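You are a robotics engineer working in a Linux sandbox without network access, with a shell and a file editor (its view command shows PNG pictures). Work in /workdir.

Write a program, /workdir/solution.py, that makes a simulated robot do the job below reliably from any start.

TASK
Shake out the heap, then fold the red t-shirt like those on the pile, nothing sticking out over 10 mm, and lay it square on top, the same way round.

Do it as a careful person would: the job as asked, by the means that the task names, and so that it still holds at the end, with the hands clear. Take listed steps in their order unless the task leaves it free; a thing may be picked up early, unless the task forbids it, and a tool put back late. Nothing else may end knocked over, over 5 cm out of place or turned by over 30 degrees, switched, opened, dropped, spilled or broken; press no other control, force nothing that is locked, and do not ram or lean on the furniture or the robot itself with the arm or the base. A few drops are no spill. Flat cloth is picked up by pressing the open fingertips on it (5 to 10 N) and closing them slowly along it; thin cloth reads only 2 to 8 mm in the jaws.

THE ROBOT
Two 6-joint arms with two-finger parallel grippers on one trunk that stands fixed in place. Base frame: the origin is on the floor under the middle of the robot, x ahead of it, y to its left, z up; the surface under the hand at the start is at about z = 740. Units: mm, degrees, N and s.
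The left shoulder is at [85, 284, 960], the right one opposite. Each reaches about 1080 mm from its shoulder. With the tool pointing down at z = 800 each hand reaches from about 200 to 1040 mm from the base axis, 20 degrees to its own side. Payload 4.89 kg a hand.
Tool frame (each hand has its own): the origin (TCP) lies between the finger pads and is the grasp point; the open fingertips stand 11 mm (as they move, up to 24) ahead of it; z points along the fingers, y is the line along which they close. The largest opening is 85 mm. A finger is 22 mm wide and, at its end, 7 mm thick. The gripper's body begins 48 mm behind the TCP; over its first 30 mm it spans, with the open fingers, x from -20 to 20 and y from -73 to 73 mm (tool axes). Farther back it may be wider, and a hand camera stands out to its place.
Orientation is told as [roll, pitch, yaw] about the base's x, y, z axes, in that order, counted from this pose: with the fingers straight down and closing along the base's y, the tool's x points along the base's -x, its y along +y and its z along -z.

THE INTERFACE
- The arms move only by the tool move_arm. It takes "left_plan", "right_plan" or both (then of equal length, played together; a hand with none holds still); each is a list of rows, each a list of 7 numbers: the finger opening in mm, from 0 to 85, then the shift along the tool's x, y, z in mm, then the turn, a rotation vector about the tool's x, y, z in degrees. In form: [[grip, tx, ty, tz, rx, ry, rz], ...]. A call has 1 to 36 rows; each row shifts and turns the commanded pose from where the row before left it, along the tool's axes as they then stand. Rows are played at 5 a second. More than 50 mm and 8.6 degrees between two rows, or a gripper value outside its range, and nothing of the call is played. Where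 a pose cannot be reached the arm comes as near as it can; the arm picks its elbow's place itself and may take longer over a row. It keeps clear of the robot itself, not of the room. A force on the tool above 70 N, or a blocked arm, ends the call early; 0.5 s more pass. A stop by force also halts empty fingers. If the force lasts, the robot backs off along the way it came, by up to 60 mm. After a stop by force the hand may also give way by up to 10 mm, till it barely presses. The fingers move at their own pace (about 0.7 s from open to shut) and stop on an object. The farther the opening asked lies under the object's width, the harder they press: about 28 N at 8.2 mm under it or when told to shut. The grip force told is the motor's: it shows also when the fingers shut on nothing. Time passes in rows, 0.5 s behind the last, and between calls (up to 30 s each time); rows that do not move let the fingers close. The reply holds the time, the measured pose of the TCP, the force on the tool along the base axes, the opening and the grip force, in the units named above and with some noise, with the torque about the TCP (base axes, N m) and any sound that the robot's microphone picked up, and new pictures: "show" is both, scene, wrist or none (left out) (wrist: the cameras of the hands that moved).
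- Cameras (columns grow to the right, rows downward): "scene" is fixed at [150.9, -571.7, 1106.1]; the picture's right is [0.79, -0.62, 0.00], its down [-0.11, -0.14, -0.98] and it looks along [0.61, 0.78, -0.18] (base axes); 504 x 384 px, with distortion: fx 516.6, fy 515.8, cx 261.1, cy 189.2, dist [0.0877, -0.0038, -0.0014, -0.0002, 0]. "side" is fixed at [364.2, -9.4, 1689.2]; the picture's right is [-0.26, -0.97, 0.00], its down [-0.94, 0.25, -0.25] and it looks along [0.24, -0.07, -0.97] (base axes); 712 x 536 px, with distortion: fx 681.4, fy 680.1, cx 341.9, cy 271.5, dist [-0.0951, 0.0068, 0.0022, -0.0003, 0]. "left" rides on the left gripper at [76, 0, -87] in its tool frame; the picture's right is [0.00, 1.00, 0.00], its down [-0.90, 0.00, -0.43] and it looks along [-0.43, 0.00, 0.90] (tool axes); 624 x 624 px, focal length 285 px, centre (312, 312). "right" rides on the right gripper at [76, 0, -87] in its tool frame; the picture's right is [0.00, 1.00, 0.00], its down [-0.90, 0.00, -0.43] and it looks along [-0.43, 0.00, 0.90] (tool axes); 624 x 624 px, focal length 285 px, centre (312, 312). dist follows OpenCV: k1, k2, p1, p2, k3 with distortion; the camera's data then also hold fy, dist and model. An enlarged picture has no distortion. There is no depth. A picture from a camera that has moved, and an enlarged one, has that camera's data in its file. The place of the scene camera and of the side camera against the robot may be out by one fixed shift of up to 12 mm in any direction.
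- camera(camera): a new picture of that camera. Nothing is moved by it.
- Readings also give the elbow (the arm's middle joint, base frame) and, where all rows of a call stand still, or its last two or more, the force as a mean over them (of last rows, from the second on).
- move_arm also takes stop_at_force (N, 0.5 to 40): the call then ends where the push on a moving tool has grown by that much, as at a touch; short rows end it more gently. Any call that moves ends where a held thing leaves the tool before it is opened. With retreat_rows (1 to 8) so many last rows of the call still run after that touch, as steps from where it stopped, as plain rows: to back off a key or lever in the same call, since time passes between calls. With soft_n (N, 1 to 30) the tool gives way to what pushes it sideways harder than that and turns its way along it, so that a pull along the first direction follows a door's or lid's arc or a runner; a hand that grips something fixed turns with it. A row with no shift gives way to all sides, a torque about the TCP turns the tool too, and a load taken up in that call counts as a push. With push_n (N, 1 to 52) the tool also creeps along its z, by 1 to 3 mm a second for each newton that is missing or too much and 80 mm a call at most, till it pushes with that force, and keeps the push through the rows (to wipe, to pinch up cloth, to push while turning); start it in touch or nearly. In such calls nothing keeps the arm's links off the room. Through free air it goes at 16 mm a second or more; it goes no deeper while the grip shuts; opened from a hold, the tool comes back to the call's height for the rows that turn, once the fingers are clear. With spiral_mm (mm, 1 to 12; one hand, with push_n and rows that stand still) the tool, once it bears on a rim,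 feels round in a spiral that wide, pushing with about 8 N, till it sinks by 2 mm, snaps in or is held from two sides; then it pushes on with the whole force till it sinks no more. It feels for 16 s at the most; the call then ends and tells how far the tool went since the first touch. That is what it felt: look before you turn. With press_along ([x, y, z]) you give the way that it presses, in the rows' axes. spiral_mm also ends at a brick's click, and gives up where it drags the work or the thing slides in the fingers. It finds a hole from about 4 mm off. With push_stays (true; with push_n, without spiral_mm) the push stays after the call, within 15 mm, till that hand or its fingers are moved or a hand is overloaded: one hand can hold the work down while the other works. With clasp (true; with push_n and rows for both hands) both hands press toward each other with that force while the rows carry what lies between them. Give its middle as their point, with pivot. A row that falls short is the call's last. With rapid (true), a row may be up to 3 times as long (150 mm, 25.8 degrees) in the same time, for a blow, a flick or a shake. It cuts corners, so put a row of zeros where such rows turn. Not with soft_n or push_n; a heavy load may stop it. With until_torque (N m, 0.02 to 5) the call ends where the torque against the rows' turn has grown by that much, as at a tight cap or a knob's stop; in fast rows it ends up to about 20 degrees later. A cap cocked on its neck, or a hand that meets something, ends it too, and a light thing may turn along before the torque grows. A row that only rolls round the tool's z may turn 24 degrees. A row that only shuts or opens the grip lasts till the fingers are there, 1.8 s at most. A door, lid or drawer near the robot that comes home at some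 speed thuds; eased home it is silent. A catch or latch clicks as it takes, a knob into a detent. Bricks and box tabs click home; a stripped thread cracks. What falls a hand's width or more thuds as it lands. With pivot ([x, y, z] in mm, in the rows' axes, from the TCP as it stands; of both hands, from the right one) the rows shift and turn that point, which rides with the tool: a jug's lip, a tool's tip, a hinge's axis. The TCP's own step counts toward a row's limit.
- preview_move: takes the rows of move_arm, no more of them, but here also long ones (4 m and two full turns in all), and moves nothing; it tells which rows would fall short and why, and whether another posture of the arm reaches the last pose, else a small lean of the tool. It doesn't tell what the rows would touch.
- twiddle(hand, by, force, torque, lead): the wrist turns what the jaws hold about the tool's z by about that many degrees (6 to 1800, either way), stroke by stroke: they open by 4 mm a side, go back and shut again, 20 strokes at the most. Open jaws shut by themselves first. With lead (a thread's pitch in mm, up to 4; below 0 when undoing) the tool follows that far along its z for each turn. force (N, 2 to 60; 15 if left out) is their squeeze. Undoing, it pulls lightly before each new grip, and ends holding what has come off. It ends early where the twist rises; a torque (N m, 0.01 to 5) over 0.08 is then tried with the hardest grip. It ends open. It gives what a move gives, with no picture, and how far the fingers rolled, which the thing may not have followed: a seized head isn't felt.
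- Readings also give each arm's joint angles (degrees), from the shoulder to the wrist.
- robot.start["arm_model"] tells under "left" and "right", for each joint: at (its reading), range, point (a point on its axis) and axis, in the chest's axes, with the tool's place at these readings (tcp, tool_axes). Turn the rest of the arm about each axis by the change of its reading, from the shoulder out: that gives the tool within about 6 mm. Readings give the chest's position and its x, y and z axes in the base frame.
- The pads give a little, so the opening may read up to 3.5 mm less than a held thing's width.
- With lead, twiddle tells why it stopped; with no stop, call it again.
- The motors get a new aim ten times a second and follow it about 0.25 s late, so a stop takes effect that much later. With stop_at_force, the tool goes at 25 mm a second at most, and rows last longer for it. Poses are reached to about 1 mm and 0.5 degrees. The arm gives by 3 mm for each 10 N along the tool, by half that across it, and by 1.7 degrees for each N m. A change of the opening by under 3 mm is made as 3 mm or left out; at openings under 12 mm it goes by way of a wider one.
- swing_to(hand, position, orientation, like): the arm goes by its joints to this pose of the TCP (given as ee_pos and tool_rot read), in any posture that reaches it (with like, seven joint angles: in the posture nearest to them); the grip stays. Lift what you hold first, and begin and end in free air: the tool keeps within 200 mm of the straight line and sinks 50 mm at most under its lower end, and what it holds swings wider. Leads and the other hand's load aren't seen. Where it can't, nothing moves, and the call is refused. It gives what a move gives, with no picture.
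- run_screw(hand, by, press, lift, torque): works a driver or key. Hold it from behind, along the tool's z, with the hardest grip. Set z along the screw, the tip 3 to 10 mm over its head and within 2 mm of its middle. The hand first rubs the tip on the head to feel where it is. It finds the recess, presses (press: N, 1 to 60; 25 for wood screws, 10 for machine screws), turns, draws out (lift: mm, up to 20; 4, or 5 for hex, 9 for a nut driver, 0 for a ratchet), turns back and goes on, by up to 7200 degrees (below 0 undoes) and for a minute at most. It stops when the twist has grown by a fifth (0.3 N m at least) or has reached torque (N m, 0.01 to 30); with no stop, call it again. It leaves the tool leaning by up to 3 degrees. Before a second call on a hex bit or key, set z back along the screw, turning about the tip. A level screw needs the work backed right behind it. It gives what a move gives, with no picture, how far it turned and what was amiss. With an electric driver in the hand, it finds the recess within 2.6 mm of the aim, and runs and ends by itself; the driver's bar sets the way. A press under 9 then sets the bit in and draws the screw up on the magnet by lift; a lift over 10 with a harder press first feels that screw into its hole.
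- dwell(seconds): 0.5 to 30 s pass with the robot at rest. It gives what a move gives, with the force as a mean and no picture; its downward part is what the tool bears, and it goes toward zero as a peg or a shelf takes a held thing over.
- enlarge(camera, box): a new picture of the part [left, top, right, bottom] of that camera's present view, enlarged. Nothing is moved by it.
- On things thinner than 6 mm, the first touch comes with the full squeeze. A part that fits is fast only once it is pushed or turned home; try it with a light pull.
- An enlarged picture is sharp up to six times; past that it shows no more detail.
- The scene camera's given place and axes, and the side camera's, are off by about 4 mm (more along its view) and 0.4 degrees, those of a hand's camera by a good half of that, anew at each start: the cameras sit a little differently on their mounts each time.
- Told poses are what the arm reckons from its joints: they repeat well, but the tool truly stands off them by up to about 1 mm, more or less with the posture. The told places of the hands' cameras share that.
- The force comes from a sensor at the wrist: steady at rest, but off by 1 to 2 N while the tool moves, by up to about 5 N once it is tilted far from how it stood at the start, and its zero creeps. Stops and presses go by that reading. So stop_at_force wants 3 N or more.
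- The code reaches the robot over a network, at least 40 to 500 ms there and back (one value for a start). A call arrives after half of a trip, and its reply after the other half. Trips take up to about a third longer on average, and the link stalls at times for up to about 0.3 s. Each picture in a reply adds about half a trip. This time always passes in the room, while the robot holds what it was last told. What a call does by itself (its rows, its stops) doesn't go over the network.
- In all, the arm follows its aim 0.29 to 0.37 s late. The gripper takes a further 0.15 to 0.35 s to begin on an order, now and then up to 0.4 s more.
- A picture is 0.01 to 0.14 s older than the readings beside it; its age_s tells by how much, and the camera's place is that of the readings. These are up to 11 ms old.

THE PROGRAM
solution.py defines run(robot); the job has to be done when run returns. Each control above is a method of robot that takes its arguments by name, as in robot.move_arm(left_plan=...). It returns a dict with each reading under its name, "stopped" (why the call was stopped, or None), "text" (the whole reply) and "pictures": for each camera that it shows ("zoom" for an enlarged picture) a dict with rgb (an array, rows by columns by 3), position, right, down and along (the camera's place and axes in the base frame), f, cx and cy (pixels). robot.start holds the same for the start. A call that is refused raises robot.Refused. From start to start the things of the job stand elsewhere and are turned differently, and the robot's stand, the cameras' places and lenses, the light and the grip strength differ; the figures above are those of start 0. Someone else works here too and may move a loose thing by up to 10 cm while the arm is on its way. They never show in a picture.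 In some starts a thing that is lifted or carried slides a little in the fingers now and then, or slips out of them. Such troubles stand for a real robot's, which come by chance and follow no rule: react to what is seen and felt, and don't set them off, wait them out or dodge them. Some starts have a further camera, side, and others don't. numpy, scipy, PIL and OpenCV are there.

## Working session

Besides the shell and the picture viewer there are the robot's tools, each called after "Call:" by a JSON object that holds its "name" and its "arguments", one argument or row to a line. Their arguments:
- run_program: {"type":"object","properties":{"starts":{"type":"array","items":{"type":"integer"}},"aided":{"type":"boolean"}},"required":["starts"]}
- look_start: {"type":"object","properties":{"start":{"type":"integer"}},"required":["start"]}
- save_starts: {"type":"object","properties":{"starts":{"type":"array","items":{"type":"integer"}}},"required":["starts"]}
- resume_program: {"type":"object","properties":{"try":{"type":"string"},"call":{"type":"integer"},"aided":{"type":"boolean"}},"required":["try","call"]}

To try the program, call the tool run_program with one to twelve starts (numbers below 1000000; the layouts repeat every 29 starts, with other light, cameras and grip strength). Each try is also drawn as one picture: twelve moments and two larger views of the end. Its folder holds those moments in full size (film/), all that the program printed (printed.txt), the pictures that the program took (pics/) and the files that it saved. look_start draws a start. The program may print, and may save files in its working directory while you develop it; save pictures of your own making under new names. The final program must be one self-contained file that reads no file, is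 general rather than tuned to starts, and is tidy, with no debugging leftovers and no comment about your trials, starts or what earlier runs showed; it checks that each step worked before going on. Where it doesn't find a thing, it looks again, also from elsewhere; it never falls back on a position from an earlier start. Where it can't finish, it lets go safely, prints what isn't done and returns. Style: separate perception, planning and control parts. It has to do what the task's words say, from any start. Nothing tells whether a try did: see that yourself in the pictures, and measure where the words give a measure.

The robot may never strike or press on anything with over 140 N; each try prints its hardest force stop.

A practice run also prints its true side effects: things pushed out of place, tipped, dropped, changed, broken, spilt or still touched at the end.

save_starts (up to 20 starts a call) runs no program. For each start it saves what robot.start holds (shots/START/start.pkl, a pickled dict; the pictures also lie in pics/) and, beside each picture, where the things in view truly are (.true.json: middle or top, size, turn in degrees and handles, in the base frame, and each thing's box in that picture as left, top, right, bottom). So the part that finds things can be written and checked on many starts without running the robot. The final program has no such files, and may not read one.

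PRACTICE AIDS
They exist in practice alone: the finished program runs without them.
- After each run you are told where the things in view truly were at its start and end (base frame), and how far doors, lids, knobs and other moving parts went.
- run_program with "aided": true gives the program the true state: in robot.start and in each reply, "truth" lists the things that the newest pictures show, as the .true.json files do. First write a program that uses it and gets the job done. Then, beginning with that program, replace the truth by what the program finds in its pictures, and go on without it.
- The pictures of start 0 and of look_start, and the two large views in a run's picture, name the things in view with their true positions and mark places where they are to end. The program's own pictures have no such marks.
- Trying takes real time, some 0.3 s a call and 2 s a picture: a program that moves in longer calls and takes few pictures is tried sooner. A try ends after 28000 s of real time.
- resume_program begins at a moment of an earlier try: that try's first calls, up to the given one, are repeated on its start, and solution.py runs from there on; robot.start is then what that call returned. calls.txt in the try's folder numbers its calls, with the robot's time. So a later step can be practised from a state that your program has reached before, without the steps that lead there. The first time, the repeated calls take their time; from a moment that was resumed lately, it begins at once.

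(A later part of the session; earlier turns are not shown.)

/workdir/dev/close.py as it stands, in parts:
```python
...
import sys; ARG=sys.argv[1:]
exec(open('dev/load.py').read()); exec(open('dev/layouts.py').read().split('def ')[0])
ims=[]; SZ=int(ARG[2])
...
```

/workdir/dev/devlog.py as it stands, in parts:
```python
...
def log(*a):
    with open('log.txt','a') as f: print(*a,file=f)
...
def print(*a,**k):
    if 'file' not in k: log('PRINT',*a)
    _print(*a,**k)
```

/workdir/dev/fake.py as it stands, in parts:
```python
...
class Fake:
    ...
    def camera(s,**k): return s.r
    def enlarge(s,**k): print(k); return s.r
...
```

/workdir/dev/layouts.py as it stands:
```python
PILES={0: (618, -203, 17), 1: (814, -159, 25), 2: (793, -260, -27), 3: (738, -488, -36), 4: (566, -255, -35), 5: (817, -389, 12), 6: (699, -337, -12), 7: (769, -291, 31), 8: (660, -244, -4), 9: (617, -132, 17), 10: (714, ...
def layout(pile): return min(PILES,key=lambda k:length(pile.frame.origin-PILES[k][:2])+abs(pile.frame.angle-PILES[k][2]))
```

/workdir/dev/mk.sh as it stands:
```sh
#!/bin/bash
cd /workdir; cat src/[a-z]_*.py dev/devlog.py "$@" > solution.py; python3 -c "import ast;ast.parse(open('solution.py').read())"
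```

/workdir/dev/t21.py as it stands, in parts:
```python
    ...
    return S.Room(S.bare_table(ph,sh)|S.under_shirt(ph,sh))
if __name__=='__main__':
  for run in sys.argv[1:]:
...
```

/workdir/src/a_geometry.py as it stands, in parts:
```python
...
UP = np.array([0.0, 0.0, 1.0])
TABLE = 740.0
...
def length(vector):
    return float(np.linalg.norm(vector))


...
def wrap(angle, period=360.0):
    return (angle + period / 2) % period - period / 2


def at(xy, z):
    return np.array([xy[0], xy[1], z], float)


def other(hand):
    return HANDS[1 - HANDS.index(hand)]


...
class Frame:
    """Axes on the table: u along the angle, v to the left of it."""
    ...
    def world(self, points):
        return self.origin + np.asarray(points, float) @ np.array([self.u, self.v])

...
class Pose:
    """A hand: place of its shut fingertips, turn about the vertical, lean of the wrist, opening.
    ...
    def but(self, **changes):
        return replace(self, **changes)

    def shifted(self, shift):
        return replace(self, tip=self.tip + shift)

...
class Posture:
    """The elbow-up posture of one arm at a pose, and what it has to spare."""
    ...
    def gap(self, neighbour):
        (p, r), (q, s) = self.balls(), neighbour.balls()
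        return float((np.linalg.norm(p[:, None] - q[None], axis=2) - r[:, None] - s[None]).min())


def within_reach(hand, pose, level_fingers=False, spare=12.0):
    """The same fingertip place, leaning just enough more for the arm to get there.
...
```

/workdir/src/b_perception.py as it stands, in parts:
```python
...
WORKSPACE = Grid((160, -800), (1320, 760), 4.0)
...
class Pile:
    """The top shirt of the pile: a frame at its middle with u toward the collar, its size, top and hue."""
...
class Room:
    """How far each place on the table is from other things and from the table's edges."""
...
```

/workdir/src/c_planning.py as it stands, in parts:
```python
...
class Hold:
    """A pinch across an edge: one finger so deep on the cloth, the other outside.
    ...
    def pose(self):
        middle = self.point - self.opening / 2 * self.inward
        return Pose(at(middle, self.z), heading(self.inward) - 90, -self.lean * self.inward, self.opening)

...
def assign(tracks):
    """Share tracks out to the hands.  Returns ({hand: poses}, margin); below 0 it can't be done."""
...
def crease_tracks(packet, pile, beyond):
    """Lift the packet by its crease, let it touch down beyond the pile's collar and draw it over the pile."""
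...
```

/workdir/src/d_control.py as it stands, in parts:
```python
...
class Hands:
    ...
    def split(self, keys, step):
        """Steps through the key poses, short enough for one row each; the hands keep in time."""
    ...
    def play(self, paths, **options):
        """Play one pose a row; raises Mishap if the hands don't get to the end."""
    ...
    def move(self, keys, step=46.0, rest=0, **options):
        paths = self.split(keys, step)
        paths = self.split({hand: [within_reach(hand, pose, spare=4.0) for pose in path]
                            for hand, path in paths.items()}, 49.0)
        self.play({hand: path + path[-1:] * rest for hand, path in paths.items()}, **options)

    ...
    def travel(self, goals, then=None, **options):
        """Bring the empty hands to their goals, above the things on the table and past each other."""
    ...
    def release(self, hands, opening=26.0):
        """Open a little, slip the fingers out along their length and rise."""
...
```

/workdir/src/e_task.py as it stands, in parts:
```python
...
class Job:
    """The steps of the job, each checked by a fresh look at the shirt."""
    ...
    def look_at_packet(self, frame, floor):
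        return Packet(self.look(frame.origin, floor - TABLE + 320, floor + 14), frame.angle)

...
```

```bash
cd /workdir && cat > dev/t23.py <<'EOF'
import sys,time,copy; sys.path.insert(0,'dev')
from load import *
exec(open('dev/layouts.py').read(),S.__dict__)
np.set_printoptions(precision=0,suppress=True)
class FakeCloth:
    def __init__(s,fr,L): s.fr,s.L=fr,L
    def edge_along(s,p,d): return p+d*s.L/2
class FP:
    def __init__(s,o,a,L=195,W=176): s.frame=S.Frame(np.array(o,float),a); s.length=L; s.width=W; s.cloth=FakeCloth(s.frame,L)
def detail(plan):
    for h in plan:
        print(' ',h)
        for k,p in enumerate(plan[h]):
            q=S.Posture(h,p); print('    ',p.tip,round(p.yaw),np.array(p.lean),'reach %.0f trunk %.0f twist %.0f table %.0f'%(q.reach,q.from_trunk,q.twist,q.above_table),'gap %.0f'%q.gap(S.Posture(S.other(h),plan[S.other(h)][k])))
if __name__=='__main__':
  for lay,o,a in ((12,(457,-66),182.7),(26,(522,2),176.7),(3,(500,-100),180)):
    x,y,an=S.PILES[lay]; pile=S.Pile(S.Frame(np.array([x,y],float),an),189,172,781,50)
    P=FP(o,a)
    print(lay,[ (b,round(S.assign(S.crease_tracks(P,pile,b))[1])) for b in range(45,-6,-10)])
    detail(S.assign(S.crease_tracks(P,pile,45 if lay==12 else -5))[0])
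EOF
python3 dev/t23.py
```

```text
12 [(45, -12), (35, -12), (25, -15), (15, -16), (5, -16), (-5, -16)]
  left
     [546.   4. 746.] -87 [8. 0.] reach 259 trunk 331 twist 114 table 65 gap 48
     [526.   3. 815.] -87 [0. 0.] reach 292 trunk 311 twist 117 table 140 gap 48
     [454.  -0. 894.] -87 [0. 0.] reach 315 trunk 239 twist 121 table 219 gap 48
     [386.  -3. 975.] -87 [0. 0.] reach 314 trunk 171 twist 126 table 300 gap 48
     [ 695. -218.  975.] -61 [-5.  5.] reach 12 trunk 480 twist 150 table 299 gap 48
     [ 673. -230.  955.] -61 [-3.  3.] reach 14 trunk 458 twist 152 table 279 gap 39
     [ 612. -264.  910.] -61 [0. 0.] reach 19 trunk 397 twist 156 table 235 gap 20
     [ 546. -301.  843.] -61 [-13.  -7.] reach 49 trunk 331 twist 166 table 159 gap 6
     [ 503. -324.  803.] -61 [-26. -15.] reach 52 trunk 257 twist 173 table 106 gap -12
  right
     [ 553. -128.  746.] 93 [8. 0.] reach 321 trunk 326 twist 99 table 65 gap 48
     [ 533. -129.  815.] 93 [0. 0.] reach 362 trunk 275 twist 100 table 140 gap 48
     [ 460. -132.  894.] 93 [0. 0.] reach 392 trunk 213 twist 102 table 219 gap 48
     [ 393. -135.  975.] 93 [0. 0.] reach 393 trunk 158 twist 105 table 300 gap 48
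     [ 759. -334.  975.] 119 [0. 0.] reach 163 trunk 424 twist 52 table 300 gap 48
     [ 737. -346.  955.] 119 [0. 0.] reach 192 trunk 401 twist 51 table 280 gap 39
     [ 676. -380.  910.] 119 [0. 0.] reach 270 trunk 337 twist 47 table 235 gap 20
     [ 610. -416.  843.] 119 [-13.  -7.] reach 424 trunk 211 twist 37 table 159 gap 6
     [ 567. -440.  803.] 119 [-26. -15.] reach 533 trunk 120 twist 24 table 106 gap -12
26 [(45, -602), (35, -502), (25, -402), (15, -302), (5, -202), (-5, -102)]
  left
     [618.  63. 746.] 87 [ 8. -0.] reach 230 trunk 403 twist 68 table 65 gap -14
     [598.  64. 815.] 87 [0. 0.] reach 272 trunk 365 twist 67 table 140 gap -14
     [526.  68. 894.] 87 [0. 0.] reach 308 trunk 304 twist 64 table 219 gap -14
     [458.  72. 975.] 87 [0. 0.] reach 318 trunk 243 twist 62 table 300 gap -14
     [ 918. -294.  975.] 59 [-61.  51.] reach -10 trunk 575 twist 85 table 126 gap 85
     [ 897. -281.  955.] 59 [-44.  37.] reach 12 trunk 587 twist 85 table 219 gap 57
     [ 880. -271.  910.] 59 [-35.  29.] reach 12 trunk 603 twist 85 table 194 gap 39
     [ 803. -225.  843.] 59 [-15.  10.] reach 12 trunk 588 twist 83 table 157 gap -12
     [ 761. -200.  803.] 59 [-26.  15.] reach 109 trunk 517 twist 82 table 106 gap -14
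  right
     [611. -69. 746.] 87 [ 8. -0.] reach 243 trunk 396 twist 108 table 65 gap -14
     [591. -68. 815.] 87 [0. 0.] reach 281 trunk 357 twist 110 table 140 gap -14
     [518. -64. 894.] 87 [0. 0.] reach 311 trunk 300 twist 113 table 219 gap -14
     [451. -60. 975.] 87 [0. 0.] reach 316 trunk 236 twist 116 table 300 gap -14
     [ 850. -407.  975.] 59 [ 0. -0.] reach 82 trunk 510 twist 107 table 300 gap 85
     [ 829. -394.  955.] 59 [ 0. -0.] reach 110 trunk 489 twist 108 table 280 gap 57
     [ 812. -384.  910.] 59 [ 0. -0.] reach 141 trunk 473 twist 108 table 235 gap 39
     [ 735. -338.  843.] 59 [-13.   8.] reach 288 trunk 347 twist 114 table 159 gap -12
     [ 693. -313.  803.] 59 [-26.  15.] reach 375 trunk 268 twist 121 table 106 gap -14
3 [(45, -1493), (35, -1394), (25, -1296), (15, -1197), (5, -1099), (-5, -1001)]
  left
     [592. -34. 746.] -90 [ 8. -0.] reach 197 trunk 378 twist 113 table 65 gap -14
     [572. -34. 815.] -90 [0. 0.] reach 233 trunk 358 twist 115 table 140 gap -14
     [500. -34. 894.] -90 [0. 0.] reach 262 trunk 285 twist 119 table 219 gap -14
     [432. -34. 975.] -90 [0. 0.] reach 268 trunk 218 twist 122 table 300 gap -14
     [ 852. -489.  975.] -126 [-53.  60.] reach -100 trunk 550 twist 90 table 126 gap 80
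     [ 831. -474.  955.] -126 [-52.  61.] reach -77 trunk 530 twist 90 table 106 gap 80
     [ 815. -463.  910.] -126 [-52.  61.] reach -61 trunk 515 twist 90 table 61 gap 80
     [ 743. -410.  843.] -126 [-30.  35.] reach 13 trunk 489 twist 91 table 127 gap 23
     [ 704. -381.  803.] -126 [-24.  18.] reach 13 trunk 466 twist 94 table 106 gap -14
  right
     [ 592. -166.  746.] -90 [ 8. -0.] reach 303 trunk 344 twist 73 table 65 gap -14
     [ 572. -166.  815.] -90 [0. 0.] reach 345 trunk 292 twist 72 table 140 gap -14
     [ 500. -166.  894.] -90 [0. 0.] reach 379 trunk 228 twist 70 table 219 gap -14
     [ 432. -166.  975.] -90 [0. 0.] reach 383 trunk 171 twist 68 table 300 gap -14
     [ 774. -596.  975.] -126 [ 0. -0.] reach 134 trunk 455 twist 73 table 300 gap 80
     [ 754. -581.  955.] -126 [ 0. -0.] reach 163 trunk 432 twist 73 table 280 gap 80
     [ 738. -569.  910.] -126 [ 0. -0.] reach 197 trunk 414 twist 73 table 235 gap 80
     [ 666. -517.  843.] -126 [-12.   9.] reach 363 trunk 273 twist 69 table 159 gap 23
     [ 626. -488.  803.] -126 [-24.  18.] reach 466 trunk 178 twist 65 table 106 gap -14
```

View /workdir/runs/026_start84/film.png

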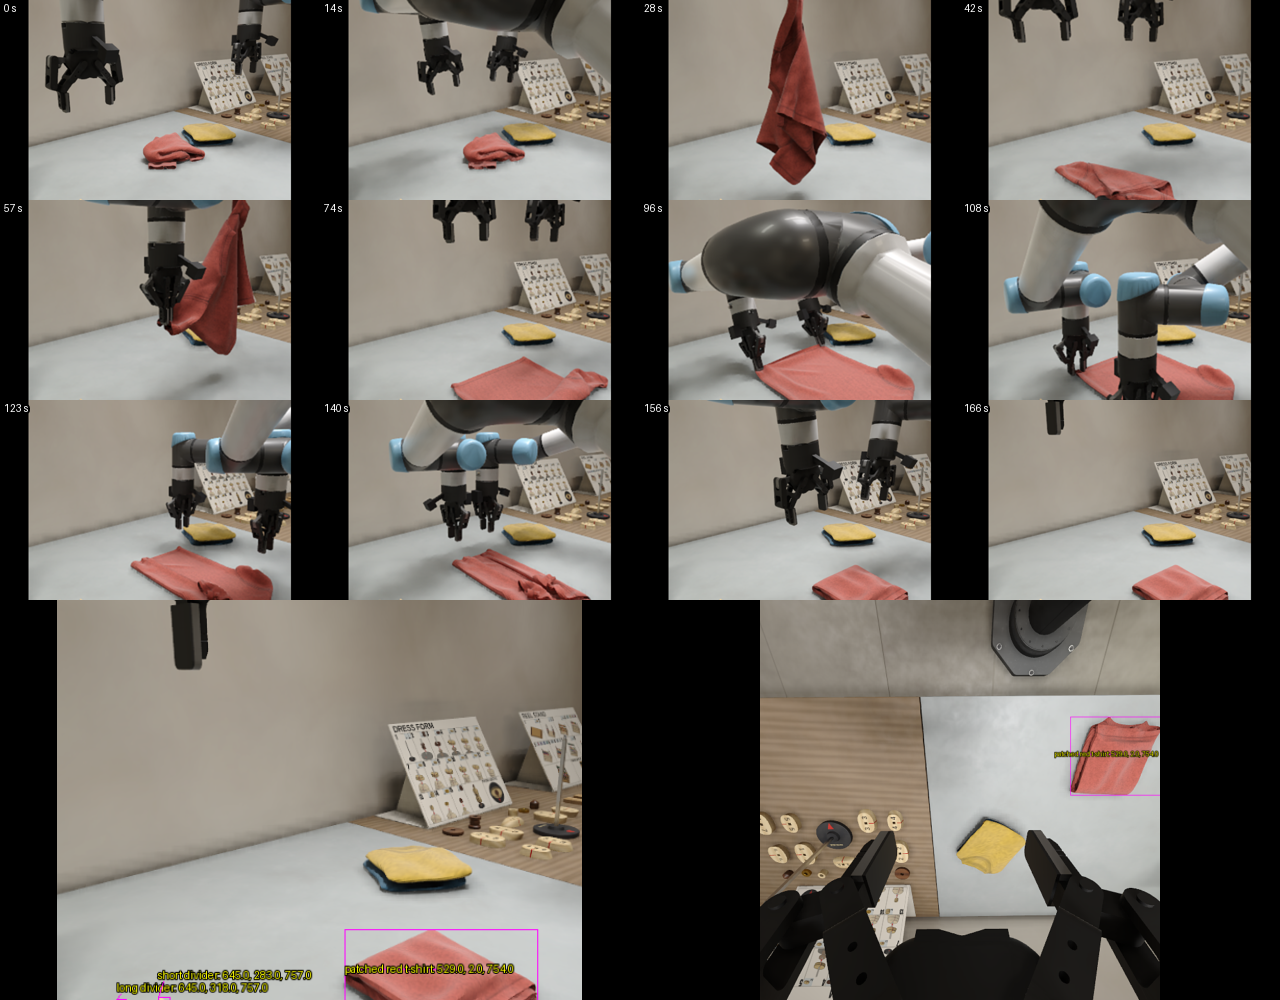

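```bash
cd /workdir && cat dev/e13.py; cat dev/resume.py; cat dev/e14.py; tail -12 runs/026_start84/calls.txt | cut -c1-200; tail -8 runs/026_start70/calls.txt | cut -c1-200
```

```text
LAST_START=0; TIME_LIMIT=200; ATTEMPTS=1
MODE=dict()
def hem_fold_tracks(cloth,frame,hem_at):
    hem=np.mean([cloth.end(frame,v) for v in (-50,0,50)])
    middle=(cloth.half_width(frame,60,1)-cloth.half_width(frame,60,-1))/2
    holds=[corner_hold(cloth,frame.world((hem,side*cloth.half_width(frame,hem-25,side))),frame.u,side*frame.v,16,depth=22,opening=32) for side in (1,-1)]
    held=frame.local([h.point for h in holds]); shift=middle-held[:,1].mean()
    return [fold_track(h,frame.world((hem+hem_at-u,v+shift))+h.drag,115,TABLE+26) for h,(u,v) in zip(holds,held)]
def crease_tracks(packet,pile,extra=35,depth=24,inset=22,lean=8,sides=(1,-1)):
    f,L=packet.frame,packet.length   # u toward the crease
    turn=wrap(pile.frame.angle-f.angle); drop=L-depth+8; top=pile.top; tracks=[]
    for side in sides:
        v=side*(packet.width/2-inset)
        hold=Hold(packet.cloth.edge_along(f.world((0,v)),f.u),-f.u,depth,depth+14,lean,TABLE+6); p=hold.pose()
        def here(u,z): return Pose(at(f.world((u,v)),z),p.yaw)
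        def there(u,z,lean=0): return Pose(at(pile.frame.world((u,v)),top+z),p.yaw+turn,-lean*pile.frame.u)
        tracks.append([p,here(L/2-25,TABLE+75),here(0,TABLE+drop-25),here(-L/2+30,top+drop+15),
                       there(L/2+extra,drop+15),there(L/2+extra-25,drop-5),there(L/2-55,drop-50),there(-L/2+depth+35,62,15),there(-L/2+10,22,30)])
    return tracks
def open_end_tracks(packet,pile,depth=34,inset=20):
    f,L=packet.frame,packet.length
    turn=wrap(pile.frame.angle-f.angle); drop=L-depth; top=pile.top; tracks=[]
    for side in (1,-1):
        v=side*(packet.width/2-inset)
        hold=Hold(packet.cloth.edge_along(f.world((0,v)),-f.u),f.u,depth,depth+12,8,TABLE+6); p=hold.pose()
        def here(u,z): return Pose(at(f.world((u,v)),z),p.yaw)
        def there(u,z,lean=0): return Pose(at(pile.frame.world((u,v)),top+z),p.yaw+turn,lean*pile.frame.u)
        tracks.append([p,here(-L/2+35,TABLE+75),here(0,TABLE+drop-25),here(L/2-50,top+drop+25),
                       there(-L/2-25,drop+25),there(-L/2+10,drop-15),there(L/2-depth-35,62,15),there(L/2-depth+15,22,30)])
    return tracks
def filmed(s,plan,step,opening,cuts,creep=None):
    H=s.hands; s.approach(plan); first={h:p[0] for h,p in plan.items()}
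    if creep:
        def touching(pose):
            axes=pose.axes(); return pose.shifted(UP*(11*abs(axes[2,0])+pose.grip/2*abs(axes[2,1])))
        H.move({h:[touching(p).shifted(18*UP),touching(p).shifted(-4*UP)] for h,p in first.items()})
        H.play({h:[H.pose(h)]*8 for h in first},push_n=7)
        paths={}
        for h in first:
            p=H.pose(h); inward=-unit(first[h].lean); n=6; g=p.grip; slope=np.sin(np.radians(length(first[h].lean)))/2
            grips=list(np.linspace(g,12,n+1)[1:])+[0,0,0,0]; lag=[g]+grips[:-1]
            paths[h]=[p.but(grip=a).shifted(at(inward*(g-b)/2,-(g-b)*slope*0.6-1)) for a,b in zip(grips,lag)]
        H.play(paths)
    else: H.pinch(first)
    def snap():
        c=np.mean([H.pose(h).tip for h in plan],axis=0); c[2]=(c[2]+max(TABLE,c[2]-200))/2; P=H.robot.start['pictures']['scene']
        d=c-P['position']; z=d@P['along']; x=P['cx']+P['f']*(d@P['right'])/z; y=P['cy']+P['f']*(d@P['down'])/z; r=P['f']*170/z
        try: H.robot.enlarge(camera='scene',box=[int(max(0,x-r)),int(max(0,y-r)),int(min(P['rgb'].shape[1],x+r)),int(min(P['rgb'].shape[0],y+r))])
        except Exception as e: log('nozoom',e)
    a=1
    for b in cuts:
        H.move({h:p[a:b] for h,p in plan.items()},step); a=b; snap()
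    H.release(plan,opening); return snap
@_wrap(Job,'fold_sides')
def _(old,s,frame):
    global HEM_TAPER
    k=layout(s.pile); MODE.update({13:dict(v=1,hem=5),14:dict(v=1,hem=5),17:dict(v=1,hem=15),18:dict(v=1,hem=15),20:dict(v=5,hem=5),7:dict(v=5,hem=15),
        23:dict(v=3),25:dict(v=3),2:dict(v=3),1:dict(v=4,hem=0),11:dict(v=4,hem=0),12:dict(v=4,hem=0)}.get(k,dict(v=1,hem=5))); log('VARIANT',k,MODE)
    if MODE['v']==3: HEM_TAPER=4
    VARIANT.update(sweep=0,over=31)
    return old(s,frame)
@_wrap(Job,'fold_in_half')
def _(old,s,frame):
    if MODE['v']==3: return old(s,frame)
    for _ in range(3):
        if s.carry(hem_fold_tracks(s.cloth,frame,MODE['hem']),35,28):
            p=s.look_at_packet(Frame(frame.world((100,0)),frame.angle),TABLE); return p
        frame=s.look_at_strip(frame)
    raise Mishap('no hem')
@_wrap(Job,'stack')
def _(old,s,packet):
    if MODE['v']==1: tracks,cuts=crease_tracks(packet,s.pile),(4,9)
    elif MODE['v']==5: tracks,cuts=crease_tracks(packet,s.pile,sides=(0,)),(4,9)
    elif MODE['v']==4: tracks,cuts=open_end_tracks(packet,s.pile),(4,8)
    else:
        tracks,cuts=transfer_tracks(packet,s.pile,s.pile.frame,s.pile.top),(3,7)
    plan,m=assign(tracks); log('MARGIN',m,{h:[np.round(p.lean).tolist() for p in v] for h,v in plan.items()})
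    if MODE['v']==3:
        for h,v in plan.items():
            out=unit(v[0].lean); v[1:]=[p.shifted(at(-6*(out if k<2 else Frame(np.zeros(2),s.pile.frame.angle-packet.frame.angle).world(out)),0)) for k,p in enumerate(v[1:])]
    snap=filmed(s,plan,35,34,cuts,MODE['v']==3)
    p=s.look_at_packet(s.pile.frame,s.pile.top)
    return p.faults(s.pile)
def resumed(robot, place, pile=None):
    job=Job(robot)
    job.room=Room(WORKSPACE.xy[...,0]>290)
    job.pile=pile or Pile(Frame(np.array([616.,-135.]),17.1),189,173,782)
    if place is not None: job.look(np.array(place,float))
    return job
def snap(job,name):
    im=job.hands.robot.camera(camera='scene')['pictures']['scene']['rgb']; cv2.imwrite(name+'.png',im[...,::-1])
def widths(job,f):
    P=f.local(job.cloth.outline)
    for sd in (1,-1): log('WIDTH',[int((sd*P[abs(P[:,0]-u)<4,1]).max()) for u in (28,45,70,100,130,160,200,240,280,320,360)],P[:,0].max().round())
def snapz(H,r=260):
    c=np.mean([H.pose(h).tip for h in HANDS],axis=0); c[2]-=100; P=H.robot.camera(camera='scene')['pictures']['scene']
def run(robot):
    H=Hands(robot); H.grip={h:0.0 for h in HANDS}
    snapz(H); d=toward(180)
    H.shake(HANDS,d); snapz(H)
    # tilt: right hand up, left hand down
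    a={h:H.pose(h) for h in HANDS}; mid=(a['left'].tip+a['right'].tip)/2; half=(a['left'].tip-a['right'].tip)/2; n=length(half)
    def tilt(deg,lift): return {h:a[h].but(tip=mid+lift*UP+SIDE[h]*(np.cos(np.radians(deg))*half-np.sin(np.radians(deg))*n*UP)) for h in HANDS}
    H.move({h:[tilt(25,20)[h],tilt(50,40)[h]] for h in HANDS}); snapz(H)
    H.shake(HANDS,d); snapz(H)
    H.move({h:[tilt(25,20)[h],tilt(0,0)[h]] for h in HANDS}); snapz(H)
    beats=[(80,50),(80,0),(-80,0),(-80,50),(80,50),(80,0),(-80,0),(-80,0),(0,0),(0,0)]
    H.play({h:[H.pose(h).shifted(at(x*d,z)) for x,z in [(40,25)]+[(80,50),(0,20),(-80,50),(0,0),(80,50),(0,20),(-80,50),(0,0),(0,0)]] for h in HANDS},rapid=True); snapz(H)
45 132.9 s move_arm
46 135.5 s move_arm
47 140.1 s move_arm
48 141.6 s move_arm
49 143.1 s move_arm
50 144.8 s move_arm
51 149.0 s move_arm
52 151.3 s move_arm
53 155.1 s move_arm
54 156.1 s camera
55 159.3 s move_arm
56 166.0 s move_arm
50 153.3 s move_arm
51 154.9 s move_arm
52 159.4 s move_arm
53 161.9 s move_arm
54 165.9 s move_arm
55 167.0 s camera
56 171.0 s move_arm
57 178.0 s move_arm
```

```bash
cd /workdir && for s in 49 36; do grep -h "VARIANT\|MARGIN\|PACKET\|PRINT\|MISHAP" runs/024_start$s/log.txt | cut -c1-260; ls runs/024_start$s/pics | grep -i "zoom.png\|scene.png"; done; cat dev/mont.py
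```

```text
VARIANT 20 {'v': 5, 'hem': 5}
PACKET [486. -39.] ang 20.1 L 200 W 176 fill 0.91 out 10.1 lead -0.3 ["its front doesn't lie on top", 'something sticks out at a side', 'the hem sticks out beyond the shoulders'] onpile [-388.  128.] [-167.  339.] turn 16.8 False
MARGIN 123.3594596585715 {'left': [[8.0, 3.0], [0.0, 0.0], [0.0, 0.0], [0.0, 0.0], [-44.0, 34.0], [-36.0, 29.0], [-22.0, 19.0], [-17.0, 2.0], [-30.0, -2.0]]}
PACKET [ 775. -268.] ang -7.6 L 210 W 169 fill 0.84 out 11.8 lead 2.3 ["it isn't square", 'something sticks out at a side', 'the hem sticks out beyond the shoulders'] onpile [-110. -111.] [92. 85.] turn -10.9 False
PRINT Not done: it isn't square; something sticks out at a side; the hem sticks out beyond the shoulders.
000_scene.png
077_scene.png
084_zoom.png
086_zoom.png
090_scene.png
PRINT Not done: the shirt isn't shaken out: it doesn't come to lie flat.
000_scene.png
import sys,cv2,numpy as np,os
out,cols,size=sys.argv[1],int(sys.argv[2]),int(sys.argv[3]); ims=[]
fs=[f for f in sys.argv[4:] if os.path.exists(f)]; many=len({f.split('/')[1] for f in fs})>1
for f in fs:
    im=cv2.imread(f); k=size/max(im.shape[:2]); im=cv2.resize(im,None,fx=k,fy=k,interpolation=cv2.INTER_AREA if k<1 else cv2.INTER_CUBIC)
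    cv2.putText(im,(f.split('/')[1].replace('start','')+' ' if many else '')+os.path.basename(f)[:-4],(3,14),0,0.5,(255,0,255),1); ims.append(im)
h=max(i.shape[0] for i in ims); w=max(i.shape[1] for i in ims); M=np.zeros(((len(ims)+cols-1)//cols*h,min(cols,len(ims))*w,3),'u1')
for k,im in enumerate(ims): M[k//cols*h:k//cols*h+im.shape[0],k%cols*w:k%cols*w+im.shape[1]]=im
cv2.imwrite(out,M)
```

```bash
cd /workdir && R=runs/024_start49; ls $R/*.png $R/pics/*left.png | tail -30 | tr '\n' ' '; python3 dev/mont.py dev/a.png 4 400 $R/pics/084_zoom.png $R/pics/086_zoom.png $(ls $R/v*.png | tail -2)
```

```text
runs/024_start49/film.png runs/024_start49/pics/000_left.png runs/024_start49/pics/001_left.png runs/024_start49/pics/002_left.png runs/024_start49/pics/003_left.png runs/024_start49/pics/005_left.png runs/024_start49/pics/007_left.png runs/024_start49/pics/008_left.png runs/024_start49/pics/020_left.png runs/024_start49/pics/022_left.png runs/024_start49/pics/034_left.png runs/024_start49/pics/036_left.png runs/024_start49/pics/048_left.png runs/024_start49/pics/050_left.png runs/024_start49/pics/058_left.png runs/024_start49/pics/059_left.png runs/024_start49/pics/067_left.png runs/024_start49/pics/068_left.png runs/024_start49/pics/076_left.png runs/024_start49/pics/078_left.png runs/024_start49/pics/089_left.png runs/024_start49/v01.png runs/024_start49/v02.png runs/024_start49/v03.png runs/024_start49/v04.png runs/024_start49/v05.png runs/024_start49/v06.png runs/024_start49/v07.png runs/024_start49/v08.png 
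```

View /workdir/dev/a.png

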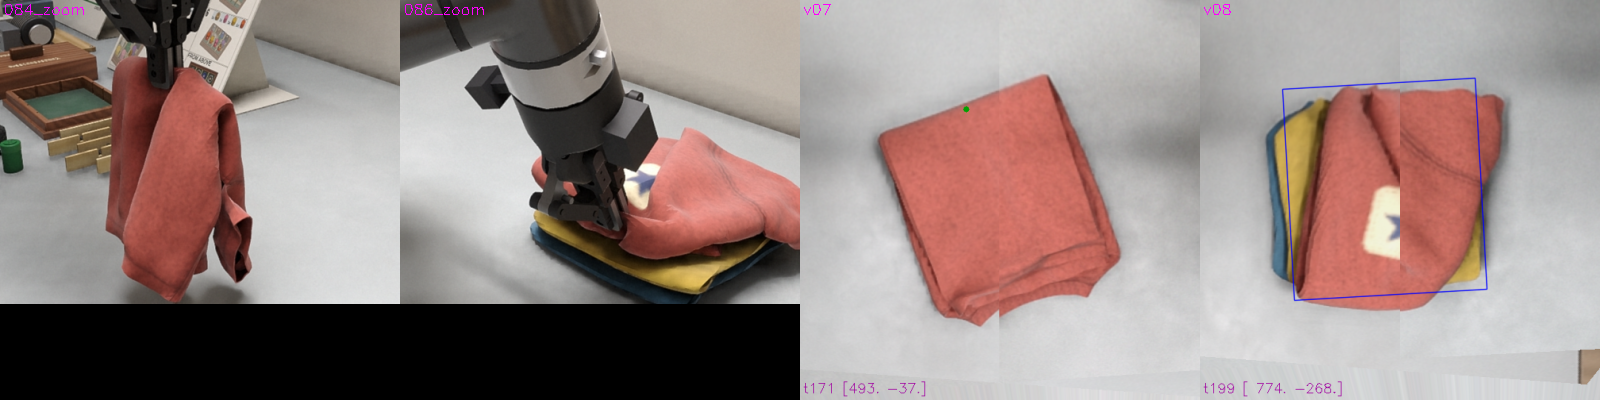

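```bash
cd /workdir && cat > dev/t24.py <<'EOF'
exec(open('dev/t23.py').read().split("if __name__")[0])
def splayed(P,pile,b,sp,leans=(15,30)):
    tr=S.crease_tracks(P,pile,b)
    for t,side in zip(tr,(1,-1)):
        for k,l in zip((-2,-1),leans):
            t[k]=t[k].but(lean=-l*pile.frame.u+side*sp*l/30*pile.frame.v)
    return tr
for lay,(x,y,an) in S.PILES.items():
    pile=S.Pile(S.Frame(np.array([x,y],float),an),189,172,781,50)
    P=FP((470,y+290),182)
    # farthest u the left hand gets to at hanging height
    far=[max(u for u in range(-150,200,5) if S.Posture('left',S.within_reach('left',S.Pose(S.at(pile.frame.world((u,66)),781+190),an-90,-l*pile.frame.u))).reach>10 and S.length(S.within_reach('left',S.Pose(S.at(pile.frame.world((u,66)),781+190),an-90,-l*pile.frame.u)).lean)<=m) for l,m in ((0,30),(45,50),(60,81))]
    print(lay,(x,y,an),[round(S.assign(splayed(P,pile,45,sp))[1]) for sp in (0,4,8)],far)
EOF
python3 dev/t24.py
```

```text
0 (618, -203, 17) [40, 44, 44] [195, 195, 195]
1 (814, -159, 25) [37, 48, 48] [195, 195, 195]
2 (793, -260, -27) [-174, -174, -174] [25, 90, 110]
3 (738, -488, -36) [-1493, -1493, -1493] [-110, -45, -20]
4 (566, -255, -35) [48, 48, 48] [190, 195, 195]
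5 (817, -389, 12) [-298, -298, -298] [-80, 30, 75]
6 (699, -337, -12) [48, 48, 48] [70, 140, 170]
7 (769, -291, 31) [11, 31, 43] [195, 195, 195]
8 (660, -244, -4) [48, 48, 48] [195, 195, 195]
9 (617, -132, 17) [46, 47, 47] [195, 195, 195]
10 (714, -298, 2) [45, 48, 48] [125, 195, 195]
11 (650, -308, 11) [34, 48, 48] [195, 195, 195]
12 (602, -345, 29) [-12, 5, 20] [195, 195, 195]
13 (610, -224, 5) [47, 48, 48] [195, 195, 195]
14 (754, -336, 29) [27, 29, 48] [150, 195, 195]
15 (789, -280, -34) [-373, -373, -373] [10, 70, 95]
16 (709, -271, -1) [48, 48, 48] [140, 195, 195]
17 (765, -111, 10) [48, 48, 48] [195, 195, 195]
18 (684, -238, -11) [48, 48, 48] [160, 195, 195]
19 (729, -192, -21) [48, 48, 48] [130, 195, 195]
20 (783, -251, 3) [47, 48, 48] [90, 165, 195]
21 (597, -225, -12) [48, 48, 48] [195, 195, 195]
22 (542, -186, 18) [40, 45, 45] [195, 195, 195]
23 (589, -250, 23) [23, 37, 37] [195, 195, 195]
24 (607, -323, -3) [45, 48, 48] [190, 195, 195]
25 (644, -246, -37) [48, 48, 48] [135, 195, 195]
26 (805, -303, -31) [-602, -602, -602] [-15, 50, 70]
27 (727, -259, -5) [48, 48, 48] [120, 190, 195]
28 (757, -364, -1) [-8, -8, -8] [10, 90, 125]
```

```bash
cd /workdir && cat > dev/e17.py <<'EOF'
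def zoom(H,c,r=190):
    P=H.robot.camera(camera='scene')['pictures']['scene'] if not hasattr(H,'P') else H.P; H.P=P
    d=c-P['position']; z=d@P['along']; x=P['cx']+P['f']*(d@P['right'])/z; y=P['cy']+P['f']*(d@P['down'])/z; r=P['f']*r/z
    H.robot.enlarge(camera='scene',box=[int(max(0,x-r)),int(max(0,y-r)),int(min(P['rgb'].shape[1],x+r)),int(min(P['rgb'].shape[0],y+r))])
def run(robot):
    job=Job(robot); H=job.hands; job.room=Room(WORKSPACE.xy[...,0]>290)
    job.pile=pile=Pile(Frame(np.array(PILE[:2],float),PILE[2]),190,173,PILE[3],50)
    packet=job.look_at_packet(Frame(np.array(PACKET[:2],float),PACKET[2]),TABLE)
    frame,half=Frame(packet.frame.origin,packet.frame.angle+180),packet.length/2
    turn=wrap(pile.frame.angle-frame.angle); drop=packet.length-16; end=21-half; tracks=[]
    for side in (1,-1):
        v=side*(packet.width/2-22)
        pinch=Hold(packet.cloth.edge_along(frame.world((0,v)),frame.u),-frame.u,24,38,8,TABLE+6).pose()
        lifting=[(half-25,TABLE+75),(0,TABLE+drop-25),(30-half,pile.top+drop+15)]
        laying=[(FAR+u,drop+z,LEAN) for u,z in CAST]+[(end+u,z,l) for u,z,l in DOWN]
        tracks.append([pinch]+[Pose(at(frame.world((u,v)),z),pinch.yaw) for u,z in lifting]+[Pose(at(pile.frame.world((u,v)),pile.top+z),pinch.yaw+turn,-l*pile.frame.u+side*8*pile.frame.v*0) for u,z,l in laying])
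    plan,m=assign(tracks); log('MARGIN',m,{h:[np.round(p.lean).tolist() for p in v] for h,v in plan.items()})
    H.travel({h:p[0].shifted(80*UP) for h,p in plan.items()})
    H.pinch({h:p[0] for h,p in plan.items()})
    H.move({h:p[1:5] for h,p in plan.items()},35,rest=2); c=at(pile.frame.world((-60,0)),pile.top+60)
    zoom(H,c,260)
    n=4+len(CAST)
    H.play({h:p[5:n] for h,p in plan.items()},rapid=True); zoom(H,c)
    H.move({h:p[n:] for h,p in plan.items()},35); H.release(plan,34)
    job.look_at_packet(pile.frame,pile.top); zoom(H,at(pile.frame.origin,pile.top),150)
EOF
cat > dev/p.py <<'EOF'
PILE=(804,-303,-31.2,779); PACKET=(522,2,176.7)
FAR=-30; LEAN=40
CAST=[(-220,15),(-110,15),(0,15),(0,0),(-5,-80)]
DOWN=[(25,55,35),(0,22,30)]
EOF
bash dev/mk.sh dev/p.py dev/e17.py
```

```text
(no output)
```

Call:
{"name": "resume_program", "arguments": {
  "try": "026_start84",
  "call": 55,
  "aided": true
}}

```text
start 84: the program ran to its end; ended at 189 s after 16 calls; force stops 0; side effects: none; picture: runs/028_start84/film.png
truly, at the start (base frame, mm): patched red t-shirt middle [791.0, -71.0, 763.0], its own corners (two of the hem, then the upper outer ends) [[702.0, -87.0, 742.0], [769.0, -148.0, 755.0], [843.0, -161.0, 751.0], [761.0, 32.0, 741.0]], the middle of its top edge [897.0, -109.0, 755.0], 24% lying open; short divider middle [645.0, 283.0, 757.0], turned -180.0 degrees; long divider middle [645.0, 318.0, 757.0], turned -180.0 degrees; short divider middle [645.0, 353.0, 757.0], turned -180.0 degrees; divider holder middle [645.0, 353.0, 746.0], turned -90.0 degrees; long divider middle [645.0, 388.0, 757.0], turned -180.0 degrees; short divider middle [645.0, 423.0, 757.0], turned -180.0 degrees; folded yellow t-shirt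 middle [805.0, -303.0, 770.0], turned -121.0 degrees; green button tube middle [498.0, 388.0, 762.0], turned -90.0 degrees; folded blue t-shirt middle [807.0, -298.0, 750.0], turned -124.0 degrees; pink chalk shaker middle [432.0, 350.0, 760.0], turned -90.0 degrees; blue darning wool middle [432.0, 425.0, 761.0], turned -90.0 degrees; number four slice middle [705.0, -599.0, 749.0], turned -180.0 degrees; leaflet middle [898.0, 575.0, 873.0], turned -90.0 degrees; number two slice middle [825.0, -601.0, 749.0], turned -180.0 degrees
truly, at the end (base frame, mm): patched red t-shirt middle [755.0, -268.0, 789.0], its own corners (two of the hem, then the upper outer ends) [[822.0, -282.0, 786.0], [784.0, -341.0, 787.0], [739.0, -303.0, 797.0], [799.0, -250.0, 793.0]], the middle of its top edge [849.0, -319.0, 782.0], 27% lying open; folded yellow t-shirt middle [805.0, -303.0, 770.0], turned -121.0 degrees; folded blue t-shirt middle [807.0, -298.0, 750.0], turned -124.0 degrees; number two slice middle [825.0, -601.0, 749.0], turned -180.0 degrees; hem plate middle [928.0, -610.0, 744.0], turned 90.0 degrees; number four slice middle [705.0, -599.0, 749.0], turned -180.0 degrees; number eight slice middle [825.0, -683.0, 749.0], turned -180.0 degrees; turned stem middle [920.0, -695.0, 756.0], turned 90.0 degrees; number three slice middle [705.0, -685.0, 749.0], turned -180.0 degrees
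```

```bash
cd /workdir && cat > dev/see.sh <<'EOF'
R=$(ls -d runs/* | tail -1); grep -h "MARGIN\|PACKET\|MISHAP\|rapid" $R/log.txt | cut -c1-250; python3 dev/mont.py dev/a.png 4 ${1:-380} $R/pics/*zoom.png $(ls $R/v*.png | tail -1)
EOF
bash dev/see.sh
```

```text
PACKET [522.   2.] ang 176.5 L 193 W 172 fill 0.92 out 1.9 lead 9.8 [] onpile [-511.    7.] [-280.  230.] turn -152.3 ["its front doesn't lie on top", 'it lies askew', "it lies off the pile's edges"]
MARGIN 44.0433250743701 {'left': [[8.0, -0.0], [0.0, 0.0], [0.0, 0.0], [0.0, 0.0], [-34.0, 21.0], [-34.0, 21.0], [-34.0, 21.0], [-34.0, 21.0], [-34.0, 21.0], [-30.0, 18.0], [-26.0, 16.0]], 'right': [[8.0, -0.0], [0.0, 0.0], [0.0, 0.0], [0.0, 0.0], [-
  move 4 rapid t 178.7 real 29 l [807, -232, 877] -121 [-34, 21] e2 w4.1 [-1.3, 1.6, 1.7] r [741, -339, 876] 59 [-34, 21] e1 w4.3 [0.5, 1.0, -1.2]
PACKET [ 777. -280.] ang -29.4 L 193 W 178 fill 0.88 out 3.7 lead 13.6 [] onpile [-132.  -84.] [63. 95.] turn 1.8 ["it lies off the pile's edges"]
```

View /workdir/dev/a.png

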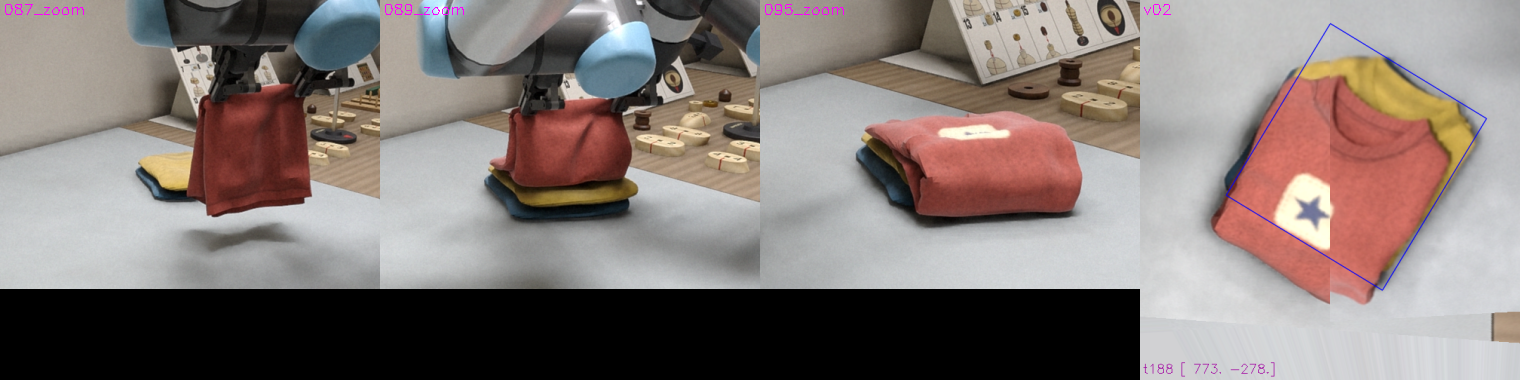

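```bash
cd /workdir && cat > dev/p.py <<'EOF'
PILE=(804,-303,-31.2,779); PACKET=(522,2,176.7)
FAR=-30; LEAN=40
CAST=[(-270,15),(-135,15),(0,15),(0,-45),(-5,-100)]
DOWN=[(25,55,35),(0,22,30)]
EOF
bash dev/mk.sh dev/p.py dev/e17.py
```

```text
(no output)
```

Call:
{"name": "resume_program", "arguments": {
  "try": "026_start84",
  "call": 55
}}

```text
start 84: the program ran to its end; ended at 187 s after 16 calls; force stops 0; side effects: none; picture: runs/029_start84/film.png
truly, at the start (base frame, mm): patched red t-shirt middle [791.0, -71.0, 763.0], its own corners (two of the hem, then the upper outer ends) [[702.0, -87.0, 742.0], [769.0, -148.0, 755.0], [843.0, -161.0, 751.0], [761.0, 32.0, 741.0]], the middle of its top edge [897.0, -109.0, 755.0], 24% lying open; short divider middle [645.0, 283.0, 757.0], turned -180.0 degrees; long divider middle [645.0, 318.0, 757.0], turned -180.0 degrees; short divider middle [645.0, 353.0, 757.0], turned -180.0 degrees; divider holder middle [645.0, 353.0, 746.0], turned -90.0 degrees; long divider middle [645.0, 388.0, 757.0], turned -180.0 degrees; short divider middle [645.0, 423.0, 757.0], turned -180.0 degrees; folded yellow t-shirt middle [805.0, -303.0, 770.0], turned -121.0 degrees; green button tube middle [498.0, 388.0, 762.0], turned -90.0 degrees; folded blue t-shirt middle [807.0, -298.0, 750.0], turned -124.0 degrees; pink chalk shaker middle [432.0, 350.0, 760.0], turned -90.0 degrees; blue darning wool middle [432.0, 425.0, 761.0], turned -90.0 degrees; number four slice middle [705.0, -599.0, 749.0], turned -180.0 degrees; leaflet middle [898.0, 575.0, 873.0], turned -90.0 degrees; number two slice middle [825.0, -601.0, 749.0], turned -180.0 degrees
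truly, at the end (base frame, mm): patched red t-shirt middle [772.0, -282.0, 797.0], its own corners (two of the hem, then the upper outer ends) [[844.0, -295.0, 784.0], [785.0, -369.0, 786.0], [756.0, -326.0, 797.0], [816.0, -264.0, 792.0]], the middle of its top edge [853.0, -329.0, 782.0], 26% lying open; folded yellow t-shirt middle [805.0, -303.0, 770.0], turned -121.0 degrees; folded blue t-shirt middle [807.0, -298.0, 750.0], turned -124.0 degrees; number two slice middle [825.0, -601.0, 749.0], turned -180.0 degrees; hem plate middle [928.0, -610.0, 744.0], turned 90.0 degrees; number four slice middle [705.0, -599.0, 749.0], turned -180.0 degrees; number eight slice middle [825.0, -683.0, 749.0], turned -180.0 degrees; turned stem middle [920.0, -695.0, 756.0], turned 90.0 degrees; number three slice middle [705.0, -685.0, 749.0], turned -180.0 degrees
```

```bash
cd /workdir; bash dev/see.sh
```

```text
PACKET [522.   2.] ang 176.5 L 193 W 172 fill 0.92 out 1.5 lead 9.8 [] onpile [-511.    7.] [-280.  230.] turn -152.3 ["its front doesn't lie on top", 'it lies askew', "it lies off the pile's edges"]
MARGIN 44.160666731558024 {'left': [[8.0, -0.0], [0.0, 0.0], [0.0, 0.0], [0.0, 0.0], [-34.0, 21.0], [-34.0, 21.0], [-34.0, 21.0], [-34.0, 21.0], [-34.0, 21.0], [-30.0, 18.0], [-26.0, 16.0]], 'right': [[8.0, -0.0], [0.0, 0.0], [0.0, 0.0], [0.0, 0.0], 
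  move 4 rapid t 177.8 real 16 l [807, -231, 855] -121 [-34, 21] e1 w4.1 [-0.5, 2.2, 1.7] r [741, -339, 856] 59 [-34, 21] e1 w4.3 [0.3, 0.9, -0.9]
PACKET [ 785. -291.] ang -30.6 L 185 W 181 fill 0.88 out 2.7 lead 12.7 [] onpile [-115.  -89.] [70. 92.] turn 0.6 ["it lies off the pile's edges"]
```

View /workdir/dev/a.png

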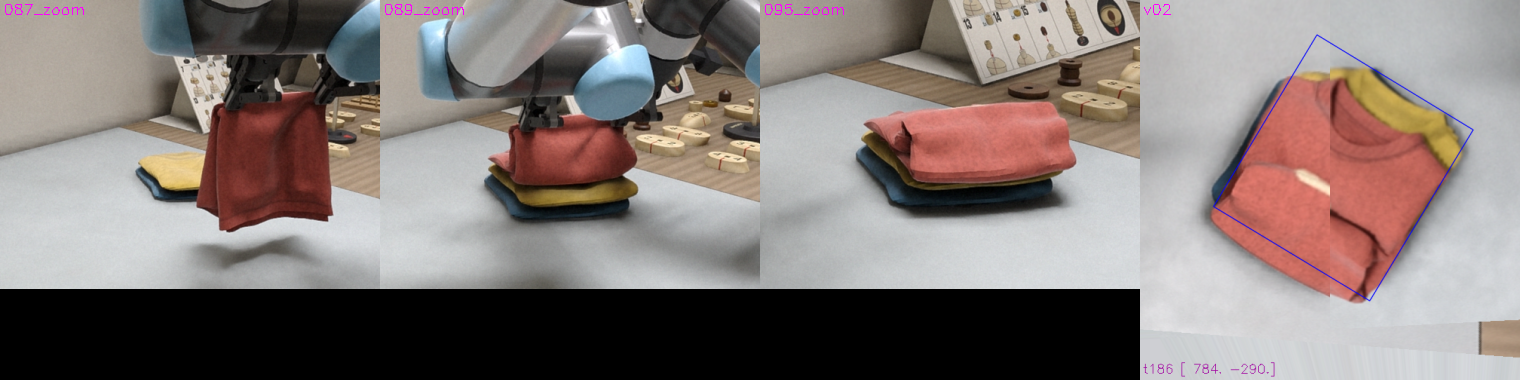

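```bash
cd /workdir && cut -c1-150 runs/029_start84/log.txt | grep move; cut -c1-150 runs/028_start84/log.txt | grep move | tail -6; tail -12 runs/029_start84/calls.txt
```

```text
  move 12 t 162.7 real 8 l [575, 122, 952] 0 [0, 9] e2 w85.3 [-0.5, 1.0, -0.7] r [575, -120, 951] 0 [0, -10] e1 w85.3 [-0.9, -0.5, 0.4]
  move 13 t 167.1 real 6 l [616, 60, 825] -94 [8, 0] e1 w38.3 [0.0, 0.3, -0.9] r [608, -67, 825] 87 [8, 0] e1 w38.3 [-1.3, -0.4, 0.8]
  move 3 t 168.4 real 9 l [616, 60, 750] -93 [8, -1] e1 w38.3 [0.3, 0.7, -0.2] r [609, -68, 750] 86 [8, -1] e1 w38.3 [-0.7, 0.0, 1.0]
  move 4 push_n t 169.9 real 17 l [616, 60, 743] -93 [8, -1] e7 w38.3 [0.1, -0.3, 3.8] r [608, -68, 744] 86 [8, -1] e6 w38.3 [-0.4, 0.8, 3.9]
  move 1 t 171.5 real 15 l [615, 60, 747] -93 [8, -1] e4 w4.9 [-1.7, 1.3, 12.6] r [608, -67, 747] 86 [7, 0] e3 w5.7 [-1.7, 0.9, 10.0]
  move 18 t 175.8 real 32 l [579, -92, 964] -121 [-34, 21] e6 w4.1 [-0.8, 1.4, 0.8] r [514, -203, 966] 59 [-34, 21] e4 w4.3 [0.2, 0.9, -1.0]
  move 4 rapid t 177.8 real 16 l [807, -231, 855] -121 [-34, 21] e1 w4.1 [-0.5, 2.2, 1.7] r [741, -339, 856] 59 [-34, 21] e1 w4.3 [0.3, 0.9, -0.9]
  move 3 t 179.3 real 14 l [773, -209, 801] -121 [-26, 16] e0 w3.5 [-0.8, 0.7, 1.9] r [706, -319, 802] 59 [-26, 15] e1 w4.3 [0.6, 0.8, 0.7]
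  move 5 t 181.6 real 15 l [760, -202, 877] -121 [-26, 16] e1 w33.5 [-0.7, 0.8, 0.8] r [694, -311, 877] 59 [-26, 16] e1 w34.3 [0.4, 0.5, -1.3]
  move 18 t 186.0 real 6 l [805, -132, 1008] 0 [-11, 15] e1 w85.3 [-1.4, 0.3, -0.3] r [854, -430, 989] 0 [0, -7] e1 w84.8 [-0.9, 0.1, 0.5]
  move 1 t 171.6 real 15 l [616, 60, 747] -93 [8, 0] e4 w5.1 [-0.4, 0.4, 12.3] r [607, -66, 747] 86 [8, -1] e3 w5.7 [-2.3, 1.1, 9.9]
  move 18 t 175.9 real 46 l [622, -119, 964] -121 [-34, 20] e7 w4.1 [-1.5, 1.3, 1.7] r [557, -229, 967] 59 [-34, 21] e4 w4.3 [0.7, 1.0, -1.3]
  move 4 rapid t 178.7 real 29 l [807, -232, 877] -121 [-34, 21] e2 w4.1 [-1.3, 1.6, 1.7] r [741, -339, 876] 59 [-34, 21] e1 w4.3 [0.5, 1.0, -1.2]
  move 4 t 180.4 real 17 l [772, -209, 802] -121 [-26, 16] e1 w4.1 [-0.7, 0.4, 2.8] r [707, -319, 802] 59 [-26, 16] e1 w4.3 [0.8, 0.5, 1.2]
  move 5 t 183.6 real 21 l [761, -200, 877] -121 [-26, 15] e2 w34.0 [-1.2, 1.1, 0.4] r [693, -312, 877] 59 [-26, 16] e1 w34.3 [0.0, 0.7, -1.0]
  move 18 t 188.0 real 5 l [804, -132, 1008] 0 [-11, 15] e0 w84.8 [-0.6, 0.8, -0.3] r [855, -429, 989] 0 [0, -7] e1 w85.3 [-0.3, -0.5, 0.4]
60 169.9 s move_arm
61 171.5 s move_arm
62 175.8 s move_arm
63 175.9 s camera
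64 176.1 s enlarge
65 177.8 s move_arm
66 177.9 s enlarge
67 179.3 s move_arm
68 181.6 s move_arm
69 186.0 s move_arm
70 187.0 s camera
71 187.1 s enlarge
```

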